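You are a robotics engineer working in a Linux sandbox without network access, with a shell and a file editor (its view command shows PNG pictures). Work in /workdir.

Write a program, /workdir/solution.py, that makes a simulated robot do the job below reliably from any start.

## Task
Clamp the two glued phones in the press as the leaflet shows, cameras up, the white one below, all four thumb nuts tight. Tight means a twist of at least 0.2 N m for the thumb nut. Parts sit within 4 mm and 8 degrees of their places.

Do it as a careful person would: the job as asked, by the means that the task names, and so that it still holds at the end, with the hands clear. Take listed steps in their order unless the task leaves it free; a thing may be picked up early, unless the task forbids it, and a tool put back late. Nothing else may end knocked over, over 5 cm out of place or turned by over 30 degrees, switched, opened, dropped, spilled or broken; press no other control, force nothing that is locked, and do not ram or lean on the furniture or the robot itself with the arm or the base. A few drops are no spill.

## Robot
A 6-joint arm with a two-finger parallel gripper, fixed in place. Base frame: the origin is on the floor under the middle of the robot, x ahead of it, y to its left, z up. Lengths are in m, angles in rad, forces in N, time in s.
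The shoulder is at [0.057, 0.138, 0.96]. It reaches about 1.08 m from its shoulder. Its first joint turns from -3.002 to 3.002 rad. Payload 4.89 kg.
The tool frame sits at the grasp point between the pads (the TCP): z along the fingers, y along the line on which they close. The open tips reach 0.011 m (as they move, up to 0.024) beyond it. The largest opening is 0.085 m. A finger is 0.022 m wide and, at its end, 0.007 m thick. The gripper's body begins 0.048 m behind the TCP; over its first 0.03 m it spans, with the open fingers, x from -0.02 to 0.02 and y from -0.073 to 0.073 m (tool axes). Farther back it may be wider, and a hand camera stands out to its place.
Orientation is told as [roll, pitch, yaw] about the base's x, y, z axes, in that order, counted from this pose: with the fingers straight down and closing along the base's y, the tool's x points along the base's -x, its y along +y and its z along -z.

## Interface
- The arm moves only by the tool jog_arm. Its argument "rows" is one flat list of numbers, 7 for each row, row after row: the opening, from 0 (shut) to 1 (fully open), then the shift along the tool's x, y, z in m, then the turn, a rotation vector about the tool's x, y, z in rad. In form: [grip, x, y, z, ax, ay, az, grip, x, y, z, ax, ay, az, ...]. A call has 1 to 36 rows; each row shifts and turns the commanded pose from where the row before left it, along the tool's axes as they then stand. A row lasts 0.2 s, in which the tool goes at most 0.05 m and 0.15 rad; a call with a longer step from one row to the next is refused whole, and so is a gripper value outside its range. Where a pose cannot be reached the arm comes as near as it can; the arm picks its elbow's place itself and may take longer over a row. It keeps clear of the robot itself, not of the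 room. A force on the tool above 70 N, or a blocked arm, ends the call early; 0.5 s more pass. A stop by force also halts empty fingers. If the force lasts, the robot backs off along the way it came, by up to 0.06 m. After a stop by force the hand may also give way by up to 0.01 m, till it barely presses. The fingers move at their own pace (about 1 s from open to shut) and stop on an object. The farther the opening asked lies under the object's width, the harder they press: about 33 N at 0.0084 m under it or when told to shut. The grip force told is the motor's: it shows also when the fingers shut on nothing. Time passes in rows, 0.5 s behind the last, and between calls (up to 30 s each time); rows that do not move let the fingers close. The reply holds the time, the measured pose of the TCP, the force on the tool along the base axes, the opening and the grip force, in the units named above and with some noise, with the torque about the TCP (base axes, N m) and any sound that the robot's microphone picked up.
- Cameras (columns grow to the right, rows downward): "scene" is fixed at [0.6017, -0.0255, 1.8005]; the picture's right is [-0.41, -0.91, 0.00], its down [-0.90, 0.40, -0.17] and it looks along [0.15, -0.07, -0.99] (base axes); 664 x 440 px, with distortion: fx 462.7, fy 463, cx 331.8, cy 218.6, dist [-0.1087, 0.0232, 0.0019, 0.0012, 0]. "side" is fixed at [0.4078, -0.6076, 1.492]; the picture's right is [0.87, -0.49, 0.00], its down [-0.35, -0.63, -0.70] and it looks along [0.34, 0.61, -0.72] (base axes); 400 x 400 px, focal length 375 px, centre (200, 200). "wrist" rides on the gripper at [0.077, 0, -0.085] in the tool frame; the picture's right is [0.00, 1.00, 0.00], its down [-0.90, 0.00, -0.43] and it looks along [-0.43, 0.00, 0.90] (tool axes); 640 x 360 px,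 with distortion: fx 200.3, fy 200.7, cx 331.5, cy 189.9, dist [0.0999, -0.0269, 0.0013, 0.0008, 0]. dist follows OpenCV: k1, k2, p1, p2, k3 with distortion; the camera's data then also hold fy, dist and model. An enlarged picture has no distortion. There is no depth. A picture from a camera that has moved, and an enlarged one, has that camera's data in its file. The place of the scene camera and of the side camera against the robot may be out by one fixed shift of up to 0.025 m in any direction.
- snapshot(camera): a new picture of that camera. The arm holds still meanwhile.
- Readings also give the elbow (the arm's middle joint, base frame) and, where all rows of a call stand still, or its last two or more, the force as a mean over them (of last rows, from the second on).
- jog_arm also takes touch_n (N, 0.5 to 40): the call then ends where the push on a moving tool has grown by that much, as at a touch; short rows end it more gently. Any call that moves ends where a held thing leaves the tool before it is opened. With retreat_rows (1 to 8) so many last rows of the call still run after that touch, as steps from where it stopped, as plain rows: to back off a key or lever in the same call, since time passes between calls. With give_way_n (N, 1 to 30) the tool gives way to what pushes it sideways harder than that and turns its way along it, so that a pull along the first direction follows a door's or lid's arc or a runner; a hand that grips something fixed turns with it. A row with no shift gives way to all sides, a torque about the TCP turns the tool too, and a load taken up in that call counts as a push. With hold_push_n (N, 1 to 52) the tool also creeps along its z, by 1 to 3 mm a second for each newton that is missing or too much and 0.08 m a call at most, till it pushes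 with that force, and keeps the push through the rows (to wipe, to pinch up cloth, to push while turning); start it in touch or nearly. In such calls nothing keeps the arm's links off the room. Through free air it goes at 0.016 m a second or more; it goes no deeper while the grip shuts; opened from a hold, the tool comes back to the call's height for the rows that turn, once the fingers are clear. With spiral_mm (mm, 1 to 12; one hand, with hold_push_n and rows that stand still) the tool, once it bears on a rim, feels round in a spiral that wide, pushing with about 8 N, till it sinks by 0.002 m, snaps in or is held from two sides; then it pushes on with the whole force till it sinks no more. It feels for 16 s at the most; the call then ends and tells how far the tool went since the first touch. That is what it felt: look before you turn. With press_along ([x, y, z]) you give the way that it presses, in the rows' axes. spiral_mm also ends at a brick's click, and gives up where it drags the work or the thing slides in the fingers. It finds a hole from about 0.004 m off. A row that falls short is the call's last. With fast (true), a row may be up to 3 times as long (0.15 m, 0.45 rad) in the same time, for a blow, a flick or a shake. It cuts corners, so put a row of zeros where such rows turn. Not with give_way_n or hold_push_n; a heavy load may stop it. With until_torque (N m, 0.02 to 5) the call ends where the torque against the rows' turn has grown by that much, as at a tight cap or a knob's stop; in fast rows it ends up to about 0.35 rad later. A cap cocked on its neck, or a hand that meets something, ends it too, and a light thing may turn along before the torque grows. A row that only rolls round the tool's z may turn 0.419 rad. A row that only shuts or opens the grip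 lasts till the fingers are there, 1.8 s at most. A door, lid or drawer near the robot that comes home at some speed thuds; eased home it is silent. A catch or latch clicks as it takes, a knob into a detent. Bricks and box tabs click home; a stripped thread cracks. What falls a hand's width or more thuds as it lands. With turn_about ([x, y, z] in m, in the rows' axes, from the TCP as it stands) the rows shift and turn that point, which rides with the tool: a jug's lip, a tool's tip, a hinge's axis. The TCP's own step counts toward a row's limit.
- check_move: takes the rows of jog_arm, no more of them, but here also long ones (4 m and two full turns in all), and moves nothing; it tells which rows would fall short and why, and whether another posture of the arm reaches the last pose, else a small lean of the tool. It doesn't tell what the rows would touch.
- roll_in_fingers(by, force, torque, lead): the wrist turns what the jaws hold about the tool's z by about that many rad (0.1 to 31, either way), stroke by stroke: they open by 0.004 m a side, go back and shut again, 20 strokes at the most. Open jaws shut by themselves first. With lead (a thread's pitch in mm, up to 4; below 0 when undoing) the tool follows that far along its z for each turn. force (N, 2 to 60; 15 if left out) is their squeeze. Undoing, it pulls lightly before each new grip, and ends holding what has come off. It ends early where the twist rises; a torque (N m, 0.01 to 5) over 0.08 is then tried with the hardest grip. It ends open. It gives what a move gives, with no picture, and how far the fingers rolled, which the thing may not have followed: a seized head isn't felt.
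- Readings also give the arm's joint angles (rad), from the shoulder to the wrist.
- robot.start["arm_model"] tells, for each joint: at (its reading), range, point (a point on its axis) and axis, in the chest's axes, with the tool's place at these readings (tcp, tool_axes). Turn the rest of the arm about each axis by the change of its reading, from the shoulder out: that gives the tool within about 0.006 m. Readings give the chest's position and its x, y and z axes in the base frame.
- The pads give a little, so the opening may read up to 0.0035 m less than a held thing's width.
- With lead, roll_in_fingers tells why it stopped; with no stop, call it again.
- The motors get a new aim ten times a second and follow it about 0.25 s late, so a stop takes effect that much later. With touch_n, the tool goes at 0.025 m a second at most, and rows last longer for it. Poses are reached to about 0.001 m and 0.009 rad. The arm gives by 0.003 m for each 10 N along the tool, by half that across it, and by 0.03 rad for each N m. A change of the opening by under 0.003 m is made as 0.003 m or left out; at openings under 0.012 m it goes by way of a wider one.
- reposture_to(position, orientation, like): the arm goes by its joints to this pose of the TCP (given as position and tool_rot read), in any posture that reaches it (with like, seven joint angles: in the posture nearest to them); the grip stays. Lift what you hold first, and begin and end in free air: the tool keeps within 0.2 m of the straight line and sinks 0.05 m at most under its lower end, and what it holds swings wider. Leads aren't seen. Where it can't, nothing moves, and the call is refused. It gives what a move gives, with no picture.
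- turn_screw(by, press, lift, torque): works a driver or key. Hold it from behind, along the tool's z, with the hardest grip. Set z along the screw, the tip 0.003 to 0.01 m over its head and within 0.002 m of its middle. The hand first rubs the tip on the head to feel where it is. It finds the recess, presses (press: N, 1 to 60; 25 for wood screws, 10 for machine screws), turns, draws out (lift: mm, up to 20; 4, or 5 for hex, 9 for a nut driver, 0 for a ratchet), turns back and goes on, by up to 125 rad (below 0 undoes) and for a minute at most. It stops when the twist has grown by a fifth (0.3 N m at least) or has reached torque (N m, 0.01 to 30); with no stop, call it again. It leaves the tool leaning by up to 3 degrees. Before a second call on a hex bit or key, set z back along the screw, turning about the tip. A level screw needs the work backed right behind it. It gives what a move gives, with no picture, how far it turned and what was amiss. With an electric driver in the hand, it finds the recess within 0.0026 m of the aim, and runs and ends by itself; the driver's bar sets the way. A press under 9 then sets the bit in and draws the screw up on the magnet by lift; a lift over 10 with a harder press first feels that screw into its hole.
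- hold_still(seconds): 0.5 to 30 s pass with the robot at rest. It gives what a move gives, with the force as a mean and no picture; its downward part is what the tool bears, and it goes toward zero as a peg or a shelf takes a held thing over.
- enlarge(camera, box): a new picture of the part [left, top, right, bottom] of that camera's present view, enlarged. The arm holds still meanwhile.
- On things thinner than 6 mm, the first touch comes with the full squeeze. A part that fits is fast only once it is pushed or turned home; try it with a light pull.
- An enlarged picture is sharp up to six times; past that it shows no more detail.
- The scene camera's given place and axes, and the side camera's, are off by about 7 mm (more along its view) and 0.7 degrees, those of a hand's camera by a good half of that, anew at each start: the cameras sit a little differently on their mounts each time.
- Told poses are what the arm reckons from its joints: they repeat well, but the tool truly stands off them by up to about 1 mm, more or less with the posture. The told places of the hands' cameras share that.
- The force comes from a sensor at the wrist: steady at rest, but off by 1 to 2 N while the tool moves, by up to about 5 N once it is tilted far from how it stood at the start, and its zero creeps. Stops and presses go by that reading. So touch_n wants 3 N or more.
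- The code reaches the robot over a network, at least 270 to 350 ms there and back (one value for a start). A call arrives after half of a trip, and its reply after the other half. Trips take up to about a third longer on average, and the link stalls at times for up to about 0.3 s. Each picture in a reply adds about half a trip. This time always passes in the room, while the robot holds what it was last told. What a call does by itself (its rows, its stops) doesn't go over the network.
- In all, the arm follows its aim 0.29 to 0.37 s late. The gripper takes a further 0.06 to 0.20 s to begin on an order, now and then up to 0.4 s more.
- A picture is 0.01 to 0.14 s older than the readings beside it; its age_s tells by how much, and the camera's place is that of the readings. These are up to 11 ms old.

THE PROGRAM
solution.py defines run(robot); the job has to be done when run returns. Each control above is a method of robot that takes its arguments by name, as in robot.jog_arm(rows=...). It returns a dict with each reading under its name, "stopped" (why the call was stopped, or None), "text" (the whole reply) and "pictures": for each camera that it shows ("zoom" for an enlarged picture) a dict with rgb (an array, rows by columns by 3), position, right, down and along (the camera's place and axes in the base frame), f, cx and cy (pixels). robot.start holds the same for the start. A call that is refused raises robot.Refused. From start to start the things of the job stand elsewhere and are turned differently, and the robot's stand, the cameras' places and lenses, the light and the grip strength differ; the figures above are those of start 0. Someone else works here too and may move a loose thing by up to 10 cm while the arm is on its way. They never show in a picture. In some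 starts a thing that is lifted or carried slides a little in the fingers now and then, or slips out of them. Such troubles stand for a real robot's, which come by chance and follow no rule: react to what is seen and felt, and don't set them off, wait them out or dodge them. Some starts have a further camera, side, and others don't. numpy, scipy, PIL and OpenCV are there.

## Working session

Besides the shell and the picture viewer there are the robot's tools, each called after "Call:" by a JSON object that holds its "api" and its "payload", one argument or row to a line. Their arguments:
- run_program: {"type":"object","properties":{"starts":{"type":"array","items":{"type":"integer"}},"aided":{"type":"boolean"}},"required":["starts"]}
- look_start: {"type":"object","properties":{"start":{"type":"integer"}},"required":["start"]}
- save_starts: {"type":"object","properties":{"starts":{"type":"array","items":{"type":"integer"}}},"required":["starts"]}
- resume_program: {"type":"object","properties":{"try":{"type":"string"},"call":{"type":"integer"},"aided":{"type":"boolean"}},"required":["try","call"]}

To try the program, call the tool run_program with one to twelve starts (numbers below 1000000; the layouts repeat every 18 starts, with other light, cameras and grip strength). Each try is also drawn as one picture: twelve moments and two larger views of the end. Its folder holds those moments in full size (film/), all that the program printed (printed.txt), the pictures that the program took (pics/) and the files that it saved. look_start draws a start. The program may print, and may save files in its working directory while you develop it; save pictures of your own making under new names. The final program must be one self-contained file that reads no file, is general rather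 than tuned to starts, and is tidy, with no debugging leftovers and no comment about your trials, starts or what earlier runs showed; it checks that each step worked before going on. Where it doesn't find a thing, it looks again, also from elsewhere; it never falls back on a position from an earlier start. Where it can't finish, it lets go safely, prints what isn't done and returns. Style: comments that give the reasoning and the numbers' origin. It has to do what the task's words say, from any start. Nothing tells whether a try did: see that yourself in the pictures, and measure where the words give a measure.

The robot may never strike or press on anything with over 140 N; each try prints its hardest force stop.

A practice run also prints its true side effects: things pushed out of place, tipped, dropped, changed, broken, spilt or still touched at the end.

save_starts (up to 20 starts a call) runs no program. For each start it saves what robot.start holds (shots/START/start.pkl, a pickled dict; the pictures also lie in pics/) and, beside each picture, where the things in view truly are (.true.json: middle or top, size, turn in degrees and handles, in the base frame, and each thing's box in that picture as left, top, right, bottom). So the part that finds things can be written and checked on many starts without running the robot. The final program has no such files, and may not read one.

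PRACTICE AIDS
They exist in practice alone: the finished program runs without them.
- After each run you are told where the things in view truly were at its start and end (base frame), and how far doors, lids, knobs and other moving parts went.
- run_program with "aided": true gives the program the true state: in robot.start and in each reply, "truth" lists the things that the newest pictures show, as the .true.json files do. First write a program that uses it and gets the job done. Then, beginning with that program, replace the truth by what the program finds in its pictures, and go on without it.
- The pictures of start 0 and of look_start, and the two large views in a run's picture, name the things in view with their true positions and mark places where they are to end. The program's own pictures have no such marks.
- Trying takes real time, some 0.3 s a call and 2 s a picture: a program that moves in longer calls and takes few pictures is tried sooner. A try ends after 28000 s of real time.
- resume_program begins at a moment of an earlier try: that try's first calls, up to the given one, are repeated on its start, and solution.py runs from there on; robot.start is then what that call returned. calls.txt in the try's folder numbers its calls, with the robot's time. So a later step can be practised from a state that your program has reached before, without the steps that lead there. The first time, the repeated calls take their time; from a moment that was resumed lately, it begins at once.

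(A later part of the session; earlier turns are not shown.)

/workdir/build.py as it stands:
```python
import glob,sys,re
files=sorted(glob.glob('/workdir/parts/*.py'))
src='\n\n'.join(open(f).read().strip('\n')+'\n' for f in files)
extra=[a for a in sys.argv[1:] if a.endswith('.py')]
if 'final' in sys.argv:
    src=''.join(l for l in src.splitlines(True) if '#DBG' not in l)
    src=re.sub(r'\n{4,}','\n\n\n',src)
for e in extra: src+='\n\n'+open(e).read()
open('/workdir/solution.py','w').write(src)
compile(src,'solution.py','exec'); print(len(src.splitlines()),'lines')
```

```bash
cd /workdir && python3 build.py final && python3 -m pyflakes solution.py 2>&1 | head; awk 'length>100' solution.py | wc -l; grep -nE "DBG|log\(|_time|pickle|open\(|truth|start [0-9]|trial|run [0-9]" solution.py; sed -n 1,470p solution.py
```

```text
2139 lines
python3.13: No module named pyflakes
0
401:    small = cv2.GaussianBlur(np.log(small + 25), (0, 0), 0.8)
467:    log = np.log(rgb + 6.0)
581:    return float(np.log((there[1] + 6) / (here[1] + 6)))
"""Clamp two glued phones in the glue press, step by step as its leaflet shows.

Order: two stop pins, pad, white phone, pad, green phone, pad, press plate, four
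buffer sleeves, four thumb nuts.

The scene camera gives a rough map of the bench. The hand camera, calibrated on the
press base, measures each part before it is gripped and again in the fingers, and the
hand is then placed so that the part, not the tool, meets its seat. A part that has been
moved or has slipped out is sought from several sides, gripped as it lies and, if need be,
set upright on the mat first.

Units are m, rad, N and s. A pose is a 4 x 4 matrix in the robot's base frame. A part's
own frame has its origin in the middle of its underside, x along its length and z up.
"""
from collections import namedtuple
from functools import lru_cache
from itertools import product

import cv2
import numpy as np
from scipy.ndimage import map_coordinates
from scipy.spatial.transform import Rotation

MM = 1e-3
DEG = np.pi / 180
UP = np.array([0.0, 0.0, 1.0])


class Trouble(Exception):
    """A step that could not be done, in words for the final report."""


class OutOfReach(Trouble):
    """A move that fell short, without the arm having met anything."""


# ---------------------------------------------------------------- geometry

def turn(vector):
    return Rotation.from_rotvec(vector).as_matrix()


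def turn_between(a, b):
    """The shortest rotation vector from one unit vector to another."""
    axis = np.cross(a, b)
    return axis / max(np.linalg.norm(axis), 1e-9) * np.arccos(np.clip(np.dot(a, b), -1, 1))


def heading(yaw):
    return np.array([np.cos(yaw), np.sin(yaw), 0.0])


def pose(position=(0, 0, 0), axes=None):
    frame = np.eye(4)
    frame[:3, 3] = position
    if axes is not None:
        frame[:3, :3] = axes
    return frame


def flat(x, y, z, yaw=0.0):
    return pose((x, y, z), turn([0, 0, yaw]))


def shifted(frame, by):
    return pose(frame[:3, 3] + by, frame[:3, :3])


def inverse(frame):
    return pose(-frame[:3, :3].T @ frame[:3, 3], frame[:3, :3].T)


def apply(frame, points):
    return np.asarray(points) @ frame[:3, :3].T + frame[:3, 3]


def nudge(six):
    """The pose change for a shift and a rotation vector."""
    return pose(six[:3], turn(six[3:]))


def change(start, end):
    """The shift and rotation vector from one pose to another, in the first one's axes."""
    step = inverse(start) @ end
    return np.r_[step[:3, 3], Rotation.from_matrix(step[:3, :3]).as_rotvec()]


def yaw_of(frame):
    return np.arctan2(frame[1, 0], frame[0, 0])


def lean_of(frame):
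    """The angle between a part's z and the vertical."""
    return np.arccos(np.clip(frame[2, 2], -1, 1))


def wrap(angle):
    return (angle + np.pi) % (2 * np.pi) - np.pi


def angle_between(a, b):
    return np.linalg.norm(change(a, b)[3:])


def raised(frame, height):
    return shifted(frame, [0, 0, height])


def apart(a, b):
    """The level distance between two poses."""
    return float(np.hypot(*(a[:2, 3] - b[:2, 3])))


def ring(radius, z, half=(0.0, 0.0), centre=(0.0, 0.0)):
    """Points round a circle or, with half sizes, round a rectangle with such corners."""
    angle = (np.arange(48) + 0.5) * np.pi / 24
    way = np.c_[np.cos(angle), np.sin(angle)]
    xy = radius * way + np.sign(way) * np.maximum(np.array(half) - radius, 0) + centre
    return np.c_[xy, np.full(len(xy), z)]


def in_mm(*sizes):
    return np.array(sizes) * MM


def slab(width, height, radius, bevel):
    return [ring(radius - inset, z, np.array([128 * MM, width]) / 2 - inset)
            for z, inset in ((0, bevel), (bevel, 0), (height - bevel, 0), (height, bevel))]


def drum(radius, low, high, bevel):
    return [ring(radius - inset, z)
            for z, inset in ((low, bevel), (low + bevel, 0), (high - bevel, 0), (high, bevel))]


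def block(size, *levels):
    return [ring(0, z, np.array(size[:2]) / 2) for z in levels]


def filling(size, grow=0.0):
    """Points all through a box or a drum, and which of them lie on its sides."""
    counts = np.rint(size / np.cbrt(size.prod() / 100)).astype(int).clip(2) + 1
    unit = np.stack(np.meshgrid(*(np.linspace(-1, 1, n) for n in counts)), -1).reshape(-1, 3)
    outward = np.abs(unit[:, :2]).max(1)
    if size[0] == size[1]:
        unit[:, :2] *= (outward / np.hypot(*unit[:, :2].T).clip(1e-9))[:, None]
    return unit * (size / 2 + grow) + UP * size[2] / 2, outward == 1


class Kind:
    """A kind of part: its colour, its shape and how it is gripped.

    `pieces` are the corners of its convex pieces, the main one first; `blocks` are the same
    as (z, size) of boxes and drums; `rims` are sharp edges on its top and its underside.
    """

    def __init__(self, name, tint, size, pieces, blocks=None, rims=(), width=None,
                 tip_height=None, reversible=False):
        self.name = name
        self.tint = tint
        self.size = size
        self.pieces = [np.vstack(piece) for piece in pieces]
        self.body = self.pieces[0]
        self.middle = UP * (self.body[:, 2].min() + self.body[:, 2].max()) / 2
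        self.blocks = blocks or [(0, size)]
        self.rims = rims
        self.round = size[0] == size[1]
        self.width = width or size[1]    # as the gripper reads it
        self.tip_height = tip_height     # of the finger tips over the part's underside
        self.reversible = reversible     # the same either way up

    def turned_over(self, frame):
        return frame @ pose(2 * self.middle, turn([np.pi, 0, 0]))


# ---------------------------------------------------------------- the kit

# All sizes are measured in calibrated hand camera pictures. The press's x points to the
# right as seen from the robot, its y to the leaflet; heights count from the bench top.
BASE_SIZE = in_mm(180.3, 100.3, 18)
PIN_HOLES = in_mm((-70, 0, 6), (70, 0, 6))                 # where a seated pin's foot is
RACK_SIZE = in_mm(80, 28, 18)
RACK_HOLES = in_mm((-20, 0, 4), (20, 0, 4))
STUDS = in_mm((48, 33.5), (-48, -33.5), (-48, 33.5), (48, -33.5))    # in crosswise order
STUD_SIZE = in_mm(8, 8, 92.6)
THREAD_PITCH = 1.25 * MM                                   # M8
PLATE_SIZE = in_mm(132, 90.4, 6)
PHONE_LENS = in_mm(-45, 16, 10)                            # far left corner in the leaflet

BASE = Kind("press base", "grey", BASE_SIZE, [block(BASE_SIZE, BASE_SIZE[2])])
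RACK = Kind("pin rack", "dark", RACK_SIZE, [block(RACK_SIZE, 0, RACK_SIZE[2])])
PAD = Kind("silicone pad", "red", in_mm(128, 57, 8), [slab(*in_mm(57, 8, 7, 1))],
           width=55 * MM, tip_height=1.5 * MM, reversible=True)
SQUEEZED_PAD = Kind(PAD.name, "red", PAD.size, [slab(*in_mm(54.8, 8, 7, 1))])
PHONES = WHITE, GREEN = [
    Kind(f"{tint} phone", tint, in_mm(128, 57, 10), [slab(*in_mm(57, 10, 7.5, 1.8))],
         tip_height=1.7 * MM) for tint in ("white", "green")]
PLATE = Kind("press plate", "dark", PLATE_SIZE,
             [block(PLATE_SIZE, 0, PLATE_SIZE[2]), drum(*in_mm(12, 6, 32, 1))],
             blocks=[(0, PLATE_SIZE), (6 * MM, in_mm(24, 24, 26))],
             rims=[ring(5.1 * MM, z, centre=stud) for stud in STUDS for z in in_mm(0, 6)],
             width=24 * MM, tip_height=11 * MM)
PIN = Kind("stop pin", "brass", in_mm(10, 10, 54), [drum(*in_mm(5, 0, 54, 1.2))],
           rims=[ring(3.7 * MM, z) for z in in_mm(0, 54)], tip_height=36 * MM, reversible=True)
SLEEVE = Kind("buffer sleeve", "brass", in_mm(18, 18, 14), [drum(*in_mm(9.1, 0, 14, 0.8))],
              rims=[ring(4.4 * MM, z) for z in in_mm(0, 14)], tip_height=2.5 * MM, reversible=True)
NUT = Kind("thumb nut", "brass", in_mm(27, 27, 15),
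           [drum(*in_mm(13.1, 5, 15, 0.4)), drum(*in_mm(8, 0, 5, 0.4))],
           blocks=[(5 * MM, in_mm(27, 27, 10)), (0, in_mm(16, 16, 5))],
           rims=[ring(4.3 * MM, z) for z in in_mm(0, 15)], width=26 * MM, tip_height=3 * MM)
# An A3 sheet on a stand, leaning back by 25 degrees.
LEAFLET = Kind("leaflet", "white", in_mm(420, 1, 297),
               [[in_mm((x, 0, 0), (x, 125.5, 269)) for x in (-210, 210)]])


class Part:
    """A part and its pose: on the bench, or in the hand's frame while it is held."""

    def __init__(self, kind, frame, strayed=False):
        self.kind = kind
        self.frame = frame
        self.strayed = strayed           # found by a search: it may lie anyhow
        self.lens_evidence = 0.0

    def middle(self):
        return apply(self.frame, self.kind.middle)

    def outline(self):
        return apply(self.frame, np.vstack(self.kind.pieces))

    def solids(self):
        return [(self.frame @ pose(UP * z), size) for z, size in self.kind.blocks]

    def cloud(self, grow=0.0):
        return np.vstack([apply(frame, filling(size, grow)[0]) for frame, size in self.solids()])

    def note_lens(self, view, hand=np.eye(4)):
        """Turn a phone's frame end for end if its lens is seen at the other end."""
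        if self.kind in PHONES:
            # Glare can whiten the lens in one view, so all views count together.
            self.lens_evidence += lens_end(view, hand @ self.frame)
            if self.lens_evidence < 0:
                self.frame = self.frame @ flat(0, 0, 0, np.pi)
                self.lens_evidence *= -1


# ---------------------------------------------------------------- pictures

class View:
    """A picture with its camera. `mount` corrects the told pose, `gain` the colour cast."""

    def __init__(self, picture, mount, gain=1.0):
        self.rgb = (picture["rgb"] * gain).astype(np.float32)
        self.soft = cv2.GaussianBlur(self.rgb, (0, 0), 0.8)
        axes = np.array([picture["right"], picture["down"], picture["along"]], float).T
        self.told = pose(picture["position"], Rotation.from_matrix(axes).as_matrix())
        self.camera = self.told @ mount
        self.focal = np.array([picture["f"], picture.get("fy", picture["f"])], float)
        # The told centre counts from the picture's corner, arrays from a pixel's middle.
        self.centre = np.array([picture["cx"], picture["cy"]], float) - 0.5
        self.dist = picture.get("dist")
        self.clear = np.ones(self.rgb.shape[:2], np.uint8)

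    def project(self, points, camera=None):
        camera = self.camera if camera is None else camera
        local = (np.asarray(points) - camera[:3, 3]) @ camera[:3, :3]
        xy = local[..., :2] / np.maximum(local[..., 2:], 1 * MM)
        if self.dist is not None:
            k1, k2, p1, p2, k3 = self.dist
            x, y = xy[..., 0], xy[..., 1]
            r2 = x * x + y * y
            held = np.minimum(r2, 3.5)   # the polynomial folds back beyond the picture
            gain = 1 + held * (k1 + held * (k2 + held * k3))
            xy = np.stack([x * gain + 2 * p1 * x * y + p2 * (r2 + 2 * x * x),
                           y * gain + 2 * p2 * x * y + p1 * (r2 + 2 * y * y)], -1)
        return xy * self.focal + self.centre

    def scale(self, point):
        """Pixels per metre at a point."""
        return self.focal[0] / max((point - self.camera[:3, 3]) @ self.camera[:3, 2], 0.02)

    def margin(self, point):
        """How far inside the picture's border a point is seen, in pixels."""
        uv = self.project(point)
        return min(*uv, *(self.clear.shape[::-1] - uv))

    def paint(self, image, corners, value):
        """Fill a convex body's outline in an image of this view's size."""
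        outline = cv2.convexHull(np.clip(self.project(corners), -2e4, 2e4).astype(np.int32))
        cv2.fillConvexPoly(image, outline, value)

    def hide(self, corners):
        """Mark what lies behind a convex body as unseen."""
        self.paint(self.clear, corners, 0)

    def facing(self, frame):
        """Which face of a part is in view: 1 its top, -1 its underside, 0 neither."""
        height = frame[:3, 2] @ (self.camera[:3, 3] - frame[:3, 3])
        return np.sign(height) * (abs(height) > 0.05)

    def sees(self, uv):
        height, width = self.clear.shape
        u, v = np.rint(uv[..., 0]).astype(int), np.rint(uv[..., 1]).astype(int)
        inside = (u > 1) & (u < width - 2) & (v > 1) & (v < height - 2)
        return inside & (self.clear[np.clip(v, 0, height - 1), np.clip(u, 0, width - 1)] > 0)

    def sample(self, uv):
        return np.stack([map_coordinates(self.soft[..., c], [uv[..., 1], uv[..., 0]], order=1,
                                         mode="nearest") for c in range(3)], -1)

    def colour(self, frame, points):
        """The median colour at those of a part's points that are in view, or None."""
        uv = self.project(apply(frame, points))
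        uv = uv[self.sees(uv)]
        return np.median(self.sample(uv), 0) if len(uv) > len(points) / 4 else None


def contour(view, kind, frame, count=160):
    """Points (part frame) on the edges that the view should show, with their normals."""
    def seen(points):
        return view.project(apply(frame, points)).astype(np.float32)

    def spaced(loop, number):
        loop = np.vstack([loop, loop[:1]])
        step = np.diff(seen(loop).astype(float), axis=0)
        length = np.linalg.norm(step, axis=1) + 1e-9
        run = np.r_[0, np.cumsum(length)]
        at = (np.arange(number) + 0.5) / number * run[-1]
        i = np.searchsorted(run, at) - 1
        return np.c_[loop[i] + (loop[i + 1] - loop[i]) * ((at - run[i]) / length[i])[:, None],
                     np.c_[step[i, 1], -step[i, 0]] / length[i, None]]

    hulls = [piece[cv2.convexHull(seen(piece), returnPoints=False)[:, 0]] for piece in kind.pieces]
    edges = [spaced(hull, number) for hull, number in zip(hulls, (count, count // 2))]
    if len(hulls) > 1:
        # Only the outline of both pieces together is sure to show.
        edges = [edge[[cv2.pointPolygonTest(other, uv, False) < 0
                       for uv in seen(edge[:, :3]).tolist()]]
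                 for edge, other in zip(edges, map(seen, hulls[::-1]))]
    rims = [rim for rim in kind.rims if (1 if rim[0, 2] else -1) == view.facing(frame)]
    edges = np.vstack(edges + [spaced(rim, count // 3 // len(rims)) for rim in rims])
    return edges[:, :3], edges[:, 3:]


def find_edges(view, uv, normals, reach):
    """The colour step on each normal within `reach` pixels: its place and if it is there."""
    steps = np.linspace(-reach, reach, 2 * int(min(max(2 * reach, 6), 24)) + 1)
    across = normals[:, None] * steps[None, :, None] + uv[:, None]
    ahead = view.sample(across + 0.6 * normals[:, None])
    behind = view.sample(across - 0.6 * normals[:, None])
    slope = np.linalg.norm(ahead - behind, axis=2)
    peak = (slope[:, 1:-1] >= slope[:, :-2]) & (slope[:, 1:-1] >= slope[:, 2:])
    # Of two steps of like strength the nearer is meant.
    best = np.argmax(peak * slope[:, 1:-1] * (1 - 0.6 * (steps[1:-1] / reach) ** 2), 1) + 1
    row = np.arange(len(uv))
    low, top, high = (slope[row, best + k] for k in (-1, 0, 1))
    offset = steps[best] + (steps[1] - steps[0]) * np.clip(
        0.5 * (low - high) / np.minimum(low - 2 * top + high, -1e-6), -1, 1)
    # Grain alone gives steps of about 2 levels, more in bright places.
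    level = ahead[row, best].mean(1)
    found = peak[row, best - 1] & (top > 3.5 + 0.025 * level) & view.sees(uv)
    return uv + normals * offset[:, None], found


class Edges:
    """The edges that a view shows within `reach` of where a part's should be."""

    def __init__(self, view, kind, frame, reach, count=160):
        self.view = view
        self.scale = view.scale(frame[:3, 3])
        points, normals = contour(view, kind, frame, count)
        uv = view.project(apply(frame, points))
        self.expected = max(view.sees(uv).sum(), 0.45 * len(uv))
        uv, found = find_edges(view, uv, normals, reach * self.scale)
        self.points, self.normals, self.uv = points[found], normals[found], uv[found]

    def misses(self, frame, camera=None):
        off = self.view.project(apply(frame, self.points), camera) - self.uv
        return (off * self.normals).sum(1) / self.scale


def solve(misses, spread, start, width):
    """Robust least squares for misses(x) (in m), x being held near 0 by its `spread`."""
    free = np.flatnonzero(spread)
    x = np.array(start, float)
    for _ in range(4):
        miss = misses(x)
        slopes = np.stack([(misses(x + 1e-5 * np.eye(len(x))[i]) - miss) / 1e-5 for i in free], 1)
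        # Neighbouring edge points share their errors: each counts as good to 1 mm only.
        weight = 1 / (1 + (miss / width) ** 2) / MM ** 2
        hold = 1 / spread[free] ** 2
        x[free] -= np.linalg.solve(slopes.T @ (slopes * weight[:, None]) + np.diag(hold),
                                   slopes.T @ (weight * miss) + hold * x[free])
    return x


def best_guess(view, kind, frame, pivot, guesses, grain):
    """Of many changes to a part's pose, the one that lays its edges on the picture's."""
    shrink = min(1.0, 1.5 / (view.scale(frame[:3, 3]) * grain))
    small = cv2.resize(view.rgb, None, fx=shrink, fy=shrink, interpolation=cv2.INTER_AREA)
    small = cv2.GaussianBlur(np.log(small + 25), (0, 0), 0.8)
    down, right = np.gradient(small, axis=(0, 1))
    points, normals = contour(view, kind, frame, 90)
    points = apply(inverse(pivot) @ frame, points)
    moved = np.einsum("gij,pj->gpi", turn(guesses[:, 3:]), points) + guesses[:, None, :3]
    uv = view.project(apply(pivot, moved))
    seen = view.sees(uv)
    u, v = (np.clip(np.rint((uv[..., i] + 0.5) * shrink - 0.5), 0, small.shape[1 - i] - 1)
            .astype(int) for i in (0, 1))
    slope = np.linalg.norm(right[v, u] * normals[:, :1] + down[v, u] * normals[:, 1:], axis=2)
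    score = (seen * slope / (slope + 0.12)).sum(1) / np.maximum(seen.sum(1), 0.5 * len(points))
    span = np.maximum(np.abs(guesses).max(0), 1e-9)
    return guesses[np.argmax(score * (1 - 0.08 * np.linalg.norm(guesses / span, axis=1)))]


def grid(**ranges):
    """All pose changes within the given (lowest, highest, step) of some of the six."""
    axes = [np.arange(ranges[name][0], ranges[name][1] + 1e-9, ranges[name][2])
            if name in ranges else [0.0] for name in ("x", "y", "z", "roll", "pitch", "yaw")]
    return np.stack(np.meshgrid(*axes), -1).reshape(-1, 6)


def fit(views, kind, frame, spread, pivot, guesses=None, grain=1 * MM):
    """Lay a part's edges on the pictures'. Gives its pose and the share of edges that fit.

    The part is moved along and about the axes of `pivot`: first by the best of `guesses`,
    then finely. `spread` tells how far off each of the six may be (0: known).
    """
    # Views from different postures of the arm agree to about 1 mm only.
    fine = max(0.35 * MM if len(views) == 1 else 0.9 * MM, 0.7 / views[0].scale(frame[:3, 3]))
    local = inverse(pivot) @ frame

    def placed(x):
        return pivot @ nudge(x) @ local

    def misses(x):
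        at = placed(x)
        return np.concatenate([edge.misses(at) for edge in edges])

    x = np.zeros(6) if guesses is None else best_guess(views[0], kind, frame, pivot, guesses, grain)
    for reach in np.maximum([2.5 * grain, 1.5 * grain, 2.5 * fine, 0], 2 * fine):
        edges = [Edges(view, kind, placed(x), reach) for view in views]
        if len(misses(x)) < 20:
            return frame, 0.0
        x = solve(misses, np.array(spread, float), x, reach / 4)
    return placed(x), float((np.abs(misses(x)) < fine).sum() / sum(edge.expected for edge in edges))


# ---------------------------------------------------------------- finding parts

# Each camera is balanced so that the blue mat has this colour. Then the ranges of
# ln(red / green), ln(green / blue) and the mean ln(level) below tell the parts apart.
MAT_COLOUR = np.array([60, 84, 113])
TINTS = {
    "blue": ((-0.6, -0.16), (-0.6, -0.13), (3.5, 5.4)),
    "grey": ((-0.12, 0.12), (-0.12, 0.14), (4.15, 6.5)),
    "white": ((-0.07, 0.06), (-0.07, 0.09), (5.0, 6.5)),
    "dark": ((-0.17, 0.12), (-0.17, 0.14), (1.0, 4.15)),
    "red": ((0.55, 1.5), (0.0, 0.8), (3.3, 5.4)),
    "green": ((-1.3, -0.28), (0.1, 0.7), (3.5, 5.4)),
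    "brass": ((0.07, 0.45), (0.42, 2.5), (3.2, 5.7)),
}


def likeness(rgb, tint, slack=0.0):
    """How well colours match a tint, from 0 to 1; `slack` widens its ranges."""
    log = np.log(rgb + 6.0)
    values = (log[..., 0] - log[..., 1], log[..., 1] - log[..., 2], log.mean(-1))
    like = 1.0
    for value, (low, high), blur in zip(values, TINTS[tint], (0.06, 0.08, 0.2)):
```

```bash
cd /workdir && sed -n 470,945p solution.py
```

```text
    for value, (low, high), blur in zip(values, TINTS[tint], (0.06, 0.08, 0.2)):
        like = like * np.clip(np.minimum(value - low, high - value) / blur + 0.5 + slack, 0, 1)
    return like


def largest_patch(mask):
    count, labels = cv2.connectedComponents(mask.astype(np.uint8))
    return labels == 1 + np.argmax(np.bincount(labels.ravel(), minlength=count + 1)[1:])


def mat_pixels(view):
    mat = largest_patch(likeness(view.soft, "blue") > 0.5)
    return mat if mat.mean() > 0.01 else None


def tint_share(view, kind, frame):
    """The share of a part's face that has the part's tint in a view."""
    middle = kind.body.mean(0)
    shrink = np.resize([0.8, 0.55], (len(kind.body), 1))
    uv = view.project(apply(frame, middle + (kind.body - middle) * shrink))
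    uv = uv[view.sees(uv)]
    return float(likeness(view.sample(uv), kind.tint, 0.7).mean()) if len(uv) > 10 else 0.0


def tint_map(views, tint, centre, half, cell):
    """A level square seen from above: its points, and their likeness to a tint."""
    ticks = np.arange(-half, half, cell)
    x, y = np.meshgrid(ticks, ticks)
    points = np.stack([x, y, np.zeros_like(x)], -1) + centre
    total, count = np.zeros_like(x), np.zeros_like(x)
    for view in views:
        uv = view.project(points).clip(-10, 1e4).astype(np.float32)
        seen = view.sees(uv)
        total += seen * likeness(cv2.remap(view.soft, uv, None, cv2.INTER_LINEAR), tint)
        count += seen
    return points, (total / np.maximum(count, 1)).astype(np.float32)


def patches(views, kind, centre, half):
    """Resting poses at which a patch of a part's tint has the part's outline, the best first."""
    cell = 1.5 * MM if kind.size[1] < 0.04 else 2.5 * MM
    points, like = tint_map(views, kind.tint, centre + kind.middle, half, cell)
    yaws = np.arange(0, np.pi, np.pi if kind.round else 6 * DEG)
    radius = int(np.linalg.norm(kind.body[:, :2], axis=1).max() / cell) + 6
    scores = []
    for yaw in yaws:
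        outline = apply(flat(0, 0, 0, yaw), kind.body)[:, :2] / cell + radius
        outside = np.ones((2 * radius + 1,) * 2, np.uint8)
        cv2.fillConvexPoly(outside, cv2.convexHull(np.rint(outline).astype(np.int32)), 0)
        gap = cv2.distanceTransform(outside, cv2.DIST_L2, 3)
        inside, band = gap == 0, (gap > 1.5) & (gap < 4.5)
        scores.append(cv2.filter2D(like, -1, inside / inside.sum() - band / band.sum()))
    score, best = np.max(scores, 0), np.argmax(scores, 0)
    found = []
    while score.max() > 0.4 and len(found) < 24:
        row, column = np.unravel_index(np.argmax(score), score.shape)
        frame = flat(*points[row, column, :2], centre[2], yaws[best[row, column]])
        found.append((float(score[row, column]), frame))
        # No second part can have its middle within half a width of this one.
        outline = (apply(frame, kind.body) - points[0, 0])[:, :2] / cell
        outline = cv2.convexHull(np.rint(outline).astype(np.int32))
        cv2.fillConvexPoly(score, outline, 0)
        cv2.polylines(score, [outline], True, 0, int(0.8 * kind.size[1] / cell))
        score[row, column] = 0
    return found


def refine(view, kind, frame, leeway, depth=1 * MM):
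    """Fit a resting part that may be `leeway` off. Gives its pose and a score up to 1."""
    grain = max(1 * MM, 1 / view.scale(frame[:3, 3]), leeway / 10)
    ranges = {name: (-leeway, leeway, grain) for name in "xy"}
    if kind.size[0] > 0.1:
        # Shifted along its length, a long part still fits its two long edges.
        ranges["x"] = (-3 * leeway, 3 * leeway, 1.5 * grain)
    if not kind.round:
        ranges["yaw"] = (-6 * DEG, 6 * DEG, 1.5 * DEG)
    frame, share = fit([view], kind, frame, [leeway, leeway, depth, 0, 0, 0.1 * (not kind.round)],
                       frame, grid(**ranges), grain)
    return frame, share * min(1.0, 0.25 + 1.5 * tint_share(view, kind, frame))


def find(views, kind, centre, half, depth=2 * MM):
    """All resting parts of a kind within `half` of a point of the bench, as (score, pose).

    Real parts score 0.45 and more; the leaflet's drawings and other look-alikes stay
    near 0.3.
    """
    found = []
    for match, frame in patches(views, kind, centre, half):
        frame, score = refine(best_view(views, frame), kind, frame, 6 * MM, depth)
        found.append((match * score, frame))
    return sorted((pair for pair in found if pair[0] > 0.3), key=lambda pair: -pair[0])


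def blots(views, kind, centre, half):
    """Points of the bench with much of a part's tint round them, the plainest first."""
    cell = 2 * MM
    points, like = tint_map(views, kind.tint, centre + kind.middle / 2, half, cell)
    like = cv2.blur(like, (int(0.7 * kind.size[1] / cell) + 1,) * 2)
    while like.max() > 0.35:
        row, column = np.unravel_index(np.argmax(like), like.shape)
        cv2.circle(like, (int(column), int(row)), int(0.1 / cell), 0, -1)
        yield points[row, column]


def lens_end(view, frame):
    """How much darker a phone is at its lens than at the opposite corner (a log ratio)."""
    patch = ring(4 * MM, 0, in_mm(9, 4))
    here, there = (view.colour(frame, patch + PHONE_LENS * [side, side, 1]) for side in (1, -1))
    if here is None or there is None or view.facing(frame) < 1:
        return 0.0
    return float(np.log((there[1] + 6) / (here[1] + 6)))


def best_view(views, frame):
    return max(views, key=lambda view: view.margin(frame[:3, 3]))


def mat_corners(views, press):
    """The mat's lowest and highest x and y in the press's frame."""
    points, like = tint_map(views, "blue", press[:3, 3], 0.45, 3 * MM)
    local = apply(inverse(press), points[largest_patch(like > 0.5)])
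    return np.percentile(local[:, :2], (0.3, 99.7), axis=0)


def adjust(press, sights, depth):
    """The press's place and the hand camera's mounting error that suit all views of it."""
    edges = [Edges(view, BASE, frame, 2 / view.scale(frame[:3, 3]), 240) for view, frame in sights]

    def misses(x):
        frame, mount = press @ flat(*x[:4]), nudge(x[4:])
        return np.concatenate([edge.misses(frame, edge.view.told @ mount) for edge in edges])

    x = np.zeros(10)
    spread = np.array([0.01, 0.01, depth, 0.1, 0.005, 0.005, 0.005, 0.01, 0.01, 0.01])
    for width in in_mm(3, 0.8, 0.3):
        x = solve(misses, spread, x, width)
    return press @ flat(*x[:4]), nudge(x[4:])


# ---------------------------------------------------------------- finding a part that lies anyhow

SEARCH_HALF = 140 * MM               # a thing may have been moved by 10 cm
PROPPED = 0.9                        # a leaning pose counts for a little less than a level one
UNDECIDED = 0.35                     # the likeness of what is hidden, or is a known part


class Space:
    """The space over a spot of the bench, with each cell's likeness to a part's tint.

    A cell inside the part has that tint from all sides; a cell beside it only from some.
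    """

    def __init__(self, views, kind, spot, known, solids, mat):
        self.level, self.solids = spot[2], solids
        self.cell = 2 * MM if kind.round else 3 * MM
        self.corner = spot - [SEARCH_HALF + 20 * MM, SEARCH_HALF + 20 * MM, 2 * self.cell]
        extent = np.r_[2 * (spot - self.corner)[:2], 110 * MM + kind.size.max() / 2]
        self.shape = (extent / self.cell).astype(int)
        self.points = self.corner + self.cell * np.indices(self.shape).reshape(3, -1).T
        self.like = np.mean([self.seen_in(view, kind, known, mat) for view in views], 0)
        # Nothing can lie inside the bench, the press or another part.
        likely = np.flatnonzero(self.like > 0.2)
        for solid in solids:
            self.like[likely[clearances(self.points[likely], [solid])[0] < -1 * MM]] = 0
        self.like[self.points[:, 2] < self.level - 1 * MM] = -0.5

    def seen_in(self, view, kind, known, mat):
        # A phone that lies on its back shows its dark screen; the white one is grey in shade.
        tints = [kind.tint] + ["dark"] * (kind in PHONES) + ["grey"] * (kind is WHITE)
        like = 0.0
        for tint in tints:
            # Off the mat, the room itself is grey and dark.
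            explained = np.full_like(view.clear, tint != kind.tint)
            view.paint(explained, mat, 0)
            for part in sorted(known, key=lambda part: part.kind.round):     # from the bottom up
                alike = part.kind.tint == tint or {part.kind.tint, tint} == {"white", "grey"}
                view.paint(explained, part.cloud(1.5 * MM * alike), int(alike))
            like = np.maximum(like, np.minimum(likeness(view.soft, tint, 0.4),
                                               np.where(explained, UNDECIDED, 1)))
        like[view.clear == 0] = UNDECIDED
        uv = view.project(self.points).clip(-10, 1e4).reshape(-1, self.shape[2], 2)
        return cv2.remap(np.float32(like), np.float32(uv), None, cv2.INTER_LINEAR,
                         borderValue=UNDECIDED).ravel()

    def mean_over(self, points, places, axes):
        """The mean likeness at a part's points, for many poses of it."""
        placed = points @ axes.transpose(0, 2, 1) + places[:, None]
        cells = np.rint((placed - self.corner) / self.cell).astype(int)
        return self.like[np.ravel_multi_index(cells.T, self.shape, "clip")].mean(0)

    def likely_poses(self, kind):
        """The poses at which the part fills the tinted cells best, by many small climbs."""
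        model = Part(kind, pose(-kind.middle))
        (frame, size), *_ = model.solids()
        around, sides = filling(size, 2 * self.cell)
        inside, beside = model.cloud(-1 * MM), apply(frame, around[sides])

        def score(places, axes):
            return self.mean_over(inside, places, axes) - 0.4 * self.mean_over(beside, places, axes)

        chance = np.random.default_rng(0)
        weight = self.like.clip(0).astype(float) ** 8 + 1e-12
        places = self.points[chance.choice(len(weight), 4000, p=weight / weight.sum())]
        axes = Rotation.from_quat(chance.normal(size=(len(places), 4))).as_matrix()
        scores = score(places, axes)
        for count, stride in ((600, 1.0), (300, 0.5), (150, 0.25), (100, 0.1)):
            best = np.argsort(-scores)[:count]
            places, axes, scores = places[best], axes[best], scores[best]
            for _ in range(40):
                # Steps are scaled by the part's own extent along each of its axes.
                step = chance.normal(size=(2, count, 3)) * stride * chance.random((2, count, 1))
                shift = step[0] * (kind.size / 5 + 4 * MM)
                new_places = places + np.einsum("nij,nj->ni", axes, shift)
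                new_axes = axes @ turn(0.5 * step[1])
                new_scores = score(new_places, new_axes)
                better = new_scores > scores
                places[better], axes[better] = new_places[better], new_axes[better]
                scores[better] = new_scores[better]
        chosen = []
        for i in np.argsort(-scores):
            if all(np.linalg.norm(places[i] - places[j]) > 8 * MM
                   or abs(axes[i][:, 2] @ axes[j][:, 2]) < np.cos(20 * DEG) for j in chosen):
                chosen.append(i)
        return [pose(places[i], axes[i]) @ model.frame for i in chosen[:5]]

    def likeness_of(self, part):
        return self.mean_over(part.cloud(-1 * MM), np.zeros((1, 3)), np.eye(3)[None])[0]


def stances(kind, rough, level):
    """The level and plumb poses near a rough one: at its height, and down on the bench."""
    x, y, z = apply(rough, kind.middle)
    attitudes = [(yaw_of(rough), 0)] + [(yaw_of(rough), np.pi)] * (kind in (NUT, PLATE))
    if kind is NUT:
        attitudes += [(yaw, np.pi / 2) for yaw in np.arange(8) * 45 * DEG]
    elif kind.round:
        attitudes += [(np.arctan2(rough[0, 2], -rough[1, 2]), np.pi / 2)]
    for yaw, roll in attitudes:
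        frame = flat(x, y, z, yaw) @ pose(axes=turn([roll, 0, 0])) @ pose(-kind.middle)
        height = Part(kind, frame).outline()[:, 2].min() - level
        if height > 6 * MM:
            yield frame, False
        if height < 20 * MM:
            yield raised(frame, -height), True


def plausibility(part, level, solids, askew):
    """Could a part lie so? Not inside things, not afloat, and askew only if propped up."""
    gaps = clearances(part.cloud(), solids).min(0)
    height = part.outline()[:, 2].min() - level
    propped = gaps.min() < 5 * MM
    steady = (PROPPED if propped else 0.7) if askew else 1 if propped or height < 2.5 * MM else 0.7
    # Holes are not modelled, so a quarter of a part on a stud counts as inside it.
    return steady * (1 - 0.8 * (gaps < -1.5 * MM).mean()) * (height > -2.5 * MM)


def make_out(views, space, kind, seats):
    """The part of a kind that the views show best, on one of the seats or not, and its score."""
    def weigh(frame, lift, tilt, seated=False):
        for grain in in_mm(2.5, 1):
            pivot = frame @ pose(kind.middle) if tilt else pose(apply(frame, kind.middle))
            spread = [0.01, 0.01, lift, tilt, tilt, 0.3 * (not kind.round or not tilt)]
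            frame, share = fit(views, kind, frame, spread, pivot, grain=grain)
        part = Part(kind, frame, strayed=True)
        score = share * min(1.0, space.likeness_of(part) / 0.6)
        off_seat = min(np.linalg.norm(part.middle() - apply(seat, kind.middle)) for seat in seats)
        if kind is PIN and off_seat < 8 * MM:
            # It stands or leans in a hole, which hides a fifth of it.
            score *= (PROPPED if tilt else 1.0) / 0.8
        elif not seated:
            score *= plausibility(part, space.level, space.solids, tilt)
        # The plate hangs from its knob, so it will hardly have landed on that.
        found.append((score * (0.9 if kind is PLATE and frame[2, 2] < 0 else 1.0), part))
        return frame

    found = []
    for rough in space.likely_poses(kind):
        if kind in (NUT, PLATE):
            weigh(kind.turned_over(rough), 0.01, 0.3)
        # Shadows draw a free fit askew by up to 8 degrees, so level poses get their own try.
        for frame, on_bench in stances(kind, weigh(rough, 0.01, 0.3), space.level):
            weigh(frame, 0.01 * (not on_bench), 0)
    for seat in seats:
        weigh(seat, 0, 0, seated=True)
    score, part = max(found, key=lambda pair: pair[0])
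    if kind.reversible and part.frame[2, 2] < 0:
        part.frame = kind.turned_over(part.frame)
    if kind.round and np.sin(lean_of(part.frame)) > 0.01:
        # Its turn about its own axis is free: let its x be level.
        part.frame = part.frame @ flat(0, 0, 0, np.arctan2(-part.frame[2, 0], part.frame[2, 1]))
    if kind in PHONES:
        # Its top is the face that shows a lens; if the upper face has none, it is the screen.
        upward = part.frame if part.frame[2, 2] > 0 else kind.turned_over(part.frame)
        ends = [lens_end(view, upward) for view in views if view.facing(upward) > 0]
        part.frame = upward if abs(sum(ends)) > 0.25 * len(ends) else kind.turned_over(upward)
        for view in views:
            part.note_lens(view)
    return score, part


# ---------------------------------------------------------------- the arm

DOWN = np.diag([-1.0, 1.0, -1.0])    # the tool's axes, straight down at yaw 0
FULL_OPENING = 85 * MM
ROLL_LIMIT = 2.9                     # the last joint ends at 3.05
SWING_LIMIT = -1.85                  # the robot's own body stops the first joint at -1.9
MAX_RECLINE = 8 * DEG                # so the elbow needs hardly more room than the shoulder
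LONGEST_ROW = 48 * MM


def tip_reach(opening):
    """How far the tips stand beyond the TCP: 11 mm open, 24 mm shut, on 57.5 mm links."""
    return np.sqrt((57.5 * MM) ** 2 - (opening / 2 - 5.7 * MM) ** 2) - 33 * MM


def hand_pose(position, yaw, lean=(0, 0, 0)):
    return pose(position, turn([0, 0, yaw]) @ turn(lean) @ DOWN)


def yaw_and_lean(hand):
    """The inverse of hand_pose."""
    lean = turn_between(-UP, hand[:3, 2])
    yaw = yaw_of(turn(-lean) @ hand[:3, :3] @ DOWN)
    return yaw, turn([0, 0, -yaw]) @ lean


def hand_lean(hand):
    return np.pi - lean_of(hand)


def backed(hand, distance):
    """The hand drawn back along its own axis."""
    return shifted(hand, -distance * hand[:3, 2])


class Arm:
    """Moves the hand to poses. jog_arm takes steps, so the commanded pose is kept here."""

    def __init__(self, robot):
        self.robot = robot
        self.reading = robot.start
        self.aim = self.measured()
        self.opening = FULL_OPENING
        model = robot.start["arm_model"]
        column, shoulder, _, elbow, wrist, knuckle, flange = np.array(model["point"])
        across = np.array(model["axis"][1])
        self.shoulder = column + robot.start["chest position"]
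        self.offset = (knuckle - column) @ across
        self.links = np.linalg.norm(np.cross([elbow - shoulder, wrist - elbow], across), axis=1)
        roll_axis = np.array(model["axis"][6])
        self.wrist_link = np.linalg.norm(np.cross(flange - knuckle, roll_axis))
        self.hand_length = (model["tcp"] - knuckle) @ roll_axis

    def measured(self):
        axes = Rotation.from_euler("xyz", self.reading["tool_rot"]).as_matrix() @ DOWN
        return pose(self.reading["position"], axes)

    def downward(self):
        """The way down in the tool's axes."""
        return (-UP @ self.aim[:3, :3]).tolist()

    def wrist(self, hand):
        """The middles of the wrist's three housings, and the first joint's angle."""
        knuckle = backed(hand, self.hand_length)[:3, 3]
        radius = max(np.hypot(*(knuckle - self.shoulder)[:2]), self.offset)
        first = self.bearing(knuckle) - np.arcsin(self.offset / radius)
        across = heading(first + np.pi / 2)
        link = np.cross(hand[:3, 2], across)
        corner = knuckle - self.wrist_link * link / np.linalg.norm(link)
        return np.array([knuckle, corner, corner - self.offset * across]), first

    def posture(self, hand):
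        """For a pose of the hand: the reach to spare, and the first and last joint's angle."""
        housings, first = self.wrist(hand)
        across = heading(first + np.pi / 2)
        last = np.arctan2(np.cross(across, hand[:3, 1]) @ hand[:3, 2], across @ hand[:3, 1])
        return self.links.sum() - np.linalg.norm(housings[2] - self.shoulder), first, last

    def recline(self, hand):
        """How far the upper arm leans back, where no camera sees and a wall may stand."""
        housings, first = self.wrist(hand)
        way, (upper, fore) = housings[2] - self.shoulder, self.links
        cosine = (upper ** 2 + way @ way - fore ** 2) / (2 * upper * np.linalg.norm(way))
        return np.arccos(np.clip(cosine, -1, 1)) - np.arctan2(way @ heading(first), way[2])

    def is_cramped(self, hand):
        """Would the wrist meet the robot's body, or the hand the forearm?

        The bounds are those that check_move reports; the body widens below the shoulder.
        """
        housings, first = self.wrist(hand)
        x, y, z = (housings - self.shoulder).T
        return (first < SWING_LIMIT or self.recline(hand) > MAX_RECLINE
                or hand[:3, 2] @ heading(first + np.pi / 2) < -np.sin(51 * DEG)
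                or (np.hypot(x, y) < 0.18 + 1.4 * np.clip(-0.08 - z, 0, None)).any())

    def bearing(self, point):
        """The direction of a point from the arm's first axis."""
        return np.arctan2(point[1] - self.shoulder[1], point[0] - self.shoulder[0])

    def within_reach(self, hand):
        """The pose, drawn in towards the robot or pushed out from it as far as need be."""
        outward = 2 * MM * heading(self.bearing(hand[:3, 3]))
        while self.posture(hand)[0] < 4 * MM:
            hand = shifted(hand, -outward)
        while self.recline(hand) > MAX_RECLINE:
            hand = shifted(hand, outward)
        return hand

    def send(self, poses, **guards):
        """Go through the poses, a row each. Gives why the arm stopped, or None."""
        rows = []
        for goal in poses:
            count = int(np.linalg.norm((goal - self.aim)[:3, 3]) / LONGEST_ROW) + 1
            for left in range(count, 0, -1):
                step = change(self.aim, goal) / left
                self.aim = self.aim @ nudge(step)
                rows.append((self.aim, [self.opening / FULL_OPENING, *step]))
        for first in range(0, len(rows), 36):
            aims, numbers = zip(*rows[first:first + 36])
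            self.aim = aims[-1]
            self.reading = self.robot.jog_arm(rows=np.round(numbers, 9).ravel().tolist(), **guards)
            if self.reading["stopped"]:
                break
        self.follow()
        return self.reading["stopped"]

    def follow(self):
        """Keep the commanded pose in step with the readings.

        A stop resets it, and so does a row that falls short: such a gap is taken over whole.
        Gaps under 1 mm and 1 degree are mostly friction in the joints and are averaged out.
        """
        gap = change(self.aim, self.measured())
        plain = np.abs(gap) > np.repeat([1 * MM, 1 * DEG], 3)
        self.aim = self.aim @ nudge(gap * np.where(plain, 1.0, 0.3))

    def is_at(self, hand):
        here = self.measured()
        return (np.linalg.norm((here - hand)[:3, 3]) < 4 * MM
                and angle_between(here, hand) < 2 * DEG)

    def path(self, start, goal, step=36 * MM):
        """Poses straight from one to another, turning the way round that the last joint allows."""
        (yaw, lean), (last_yaw, last_lean) = map(yaw_and_lean, (start, goal))
        twist, last_twist = (first - last for _, first, last in map(self.posture, (start, goal)))
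        swing = last_twist - twist + wrap(last_yaw - yaw - last_twist + twist)
        way = goal[:3, 3] - start[:3, 3]
        length = np.linalg.norm(way)
        angle = abs(swing) + np.linalg.norm(last_lean - lean)
        count = int(max(length / step, angle / 0.14)) + 1
        shares = list(np.arange(1, count + 1) / count)
        # A long row is only followed to 1 mm; after a last row of 4 mm it is 0.2 mm.
        if length / count > 8 * MM:
            shares.insert(-1, 1 - 4 * MM / length)
        return [self.within_reach(hand_pose(start[:3, 3] + share * way, yaw + share * swing,
                                            lean + share * (last_lean - lean)))
                for share in shares]

    def move(self, goal, step=36 * MM, rest=0, **guards):
        poses = self.path(self.aim, goal, step)
        return self.send(poses + poses[-1:] * rest, **guards)

    def settle(self, goal, point):
        """Come down to a pose so exactly that a point of the hand is within 0.45 mm."""
        for _ in range(3):
            if self.move(goal, rest=2):
                return
            miss = apply(self.measured(), point) - apply(goal, point)
            if np.hypot(*miss[:2]) < 0.45 * MM:
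                return
            self.move(raised(goal, 4 * MM))
        self.move(goal)

    def grip(self, opening, **guards):
```

```bash
cd /workdir && python3 - <<'E'
import ast,builtins
src=open('solution.py').read(); t=ast.parse(src)
defined=set(dir(builtins))
for n in ast.walk(t):
    if isinstance(n,(ast.FunctionDef,ast.ClassDef)): defined.add(n.name)
    elif isinstance(n,ast.Name) and isinstance(n.ctx,ast.Store): defined.add(n.id)
    elif isinstance(n,ast.arg): defined.add(n.arg)
    elif isinstance(n,ast.alias): defined.add((n.asname or n.name).split('.')[0])
    elif isinstance(n,ast.ExceptHandler) and n.name: defined.add(n.name)
used={n.id for n in ast.walk(t) if isinstance(n,ast.Name) and isinstance(n.ctx,ast.Load)}
attrs={n.attr for n in ast.walk(t) if isinstance(n,ast.Attribute)}
print('undefined',used-defined)
print('unused funcs',[n.name for n in ast.walk(t) if isinstance(n,ast.FunctionDef) and n.name not in used|attrs and not n.name.startswith('__')])
print('unused consts',[x.id for n in t.body if isinstance(n,ast.Assign) for x in ast.walk(n) if isinstance(x,ast.Name) and isinstance(x.ctx,ast.Store) and x.id not in used])
E
cp solution.py final_a.py; md5sum solution.py
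```

```text
undefined set()
unused funcs []
unused consts []
1727bf89b7a2c60d1daa6d126977bb8d  solution.py
```

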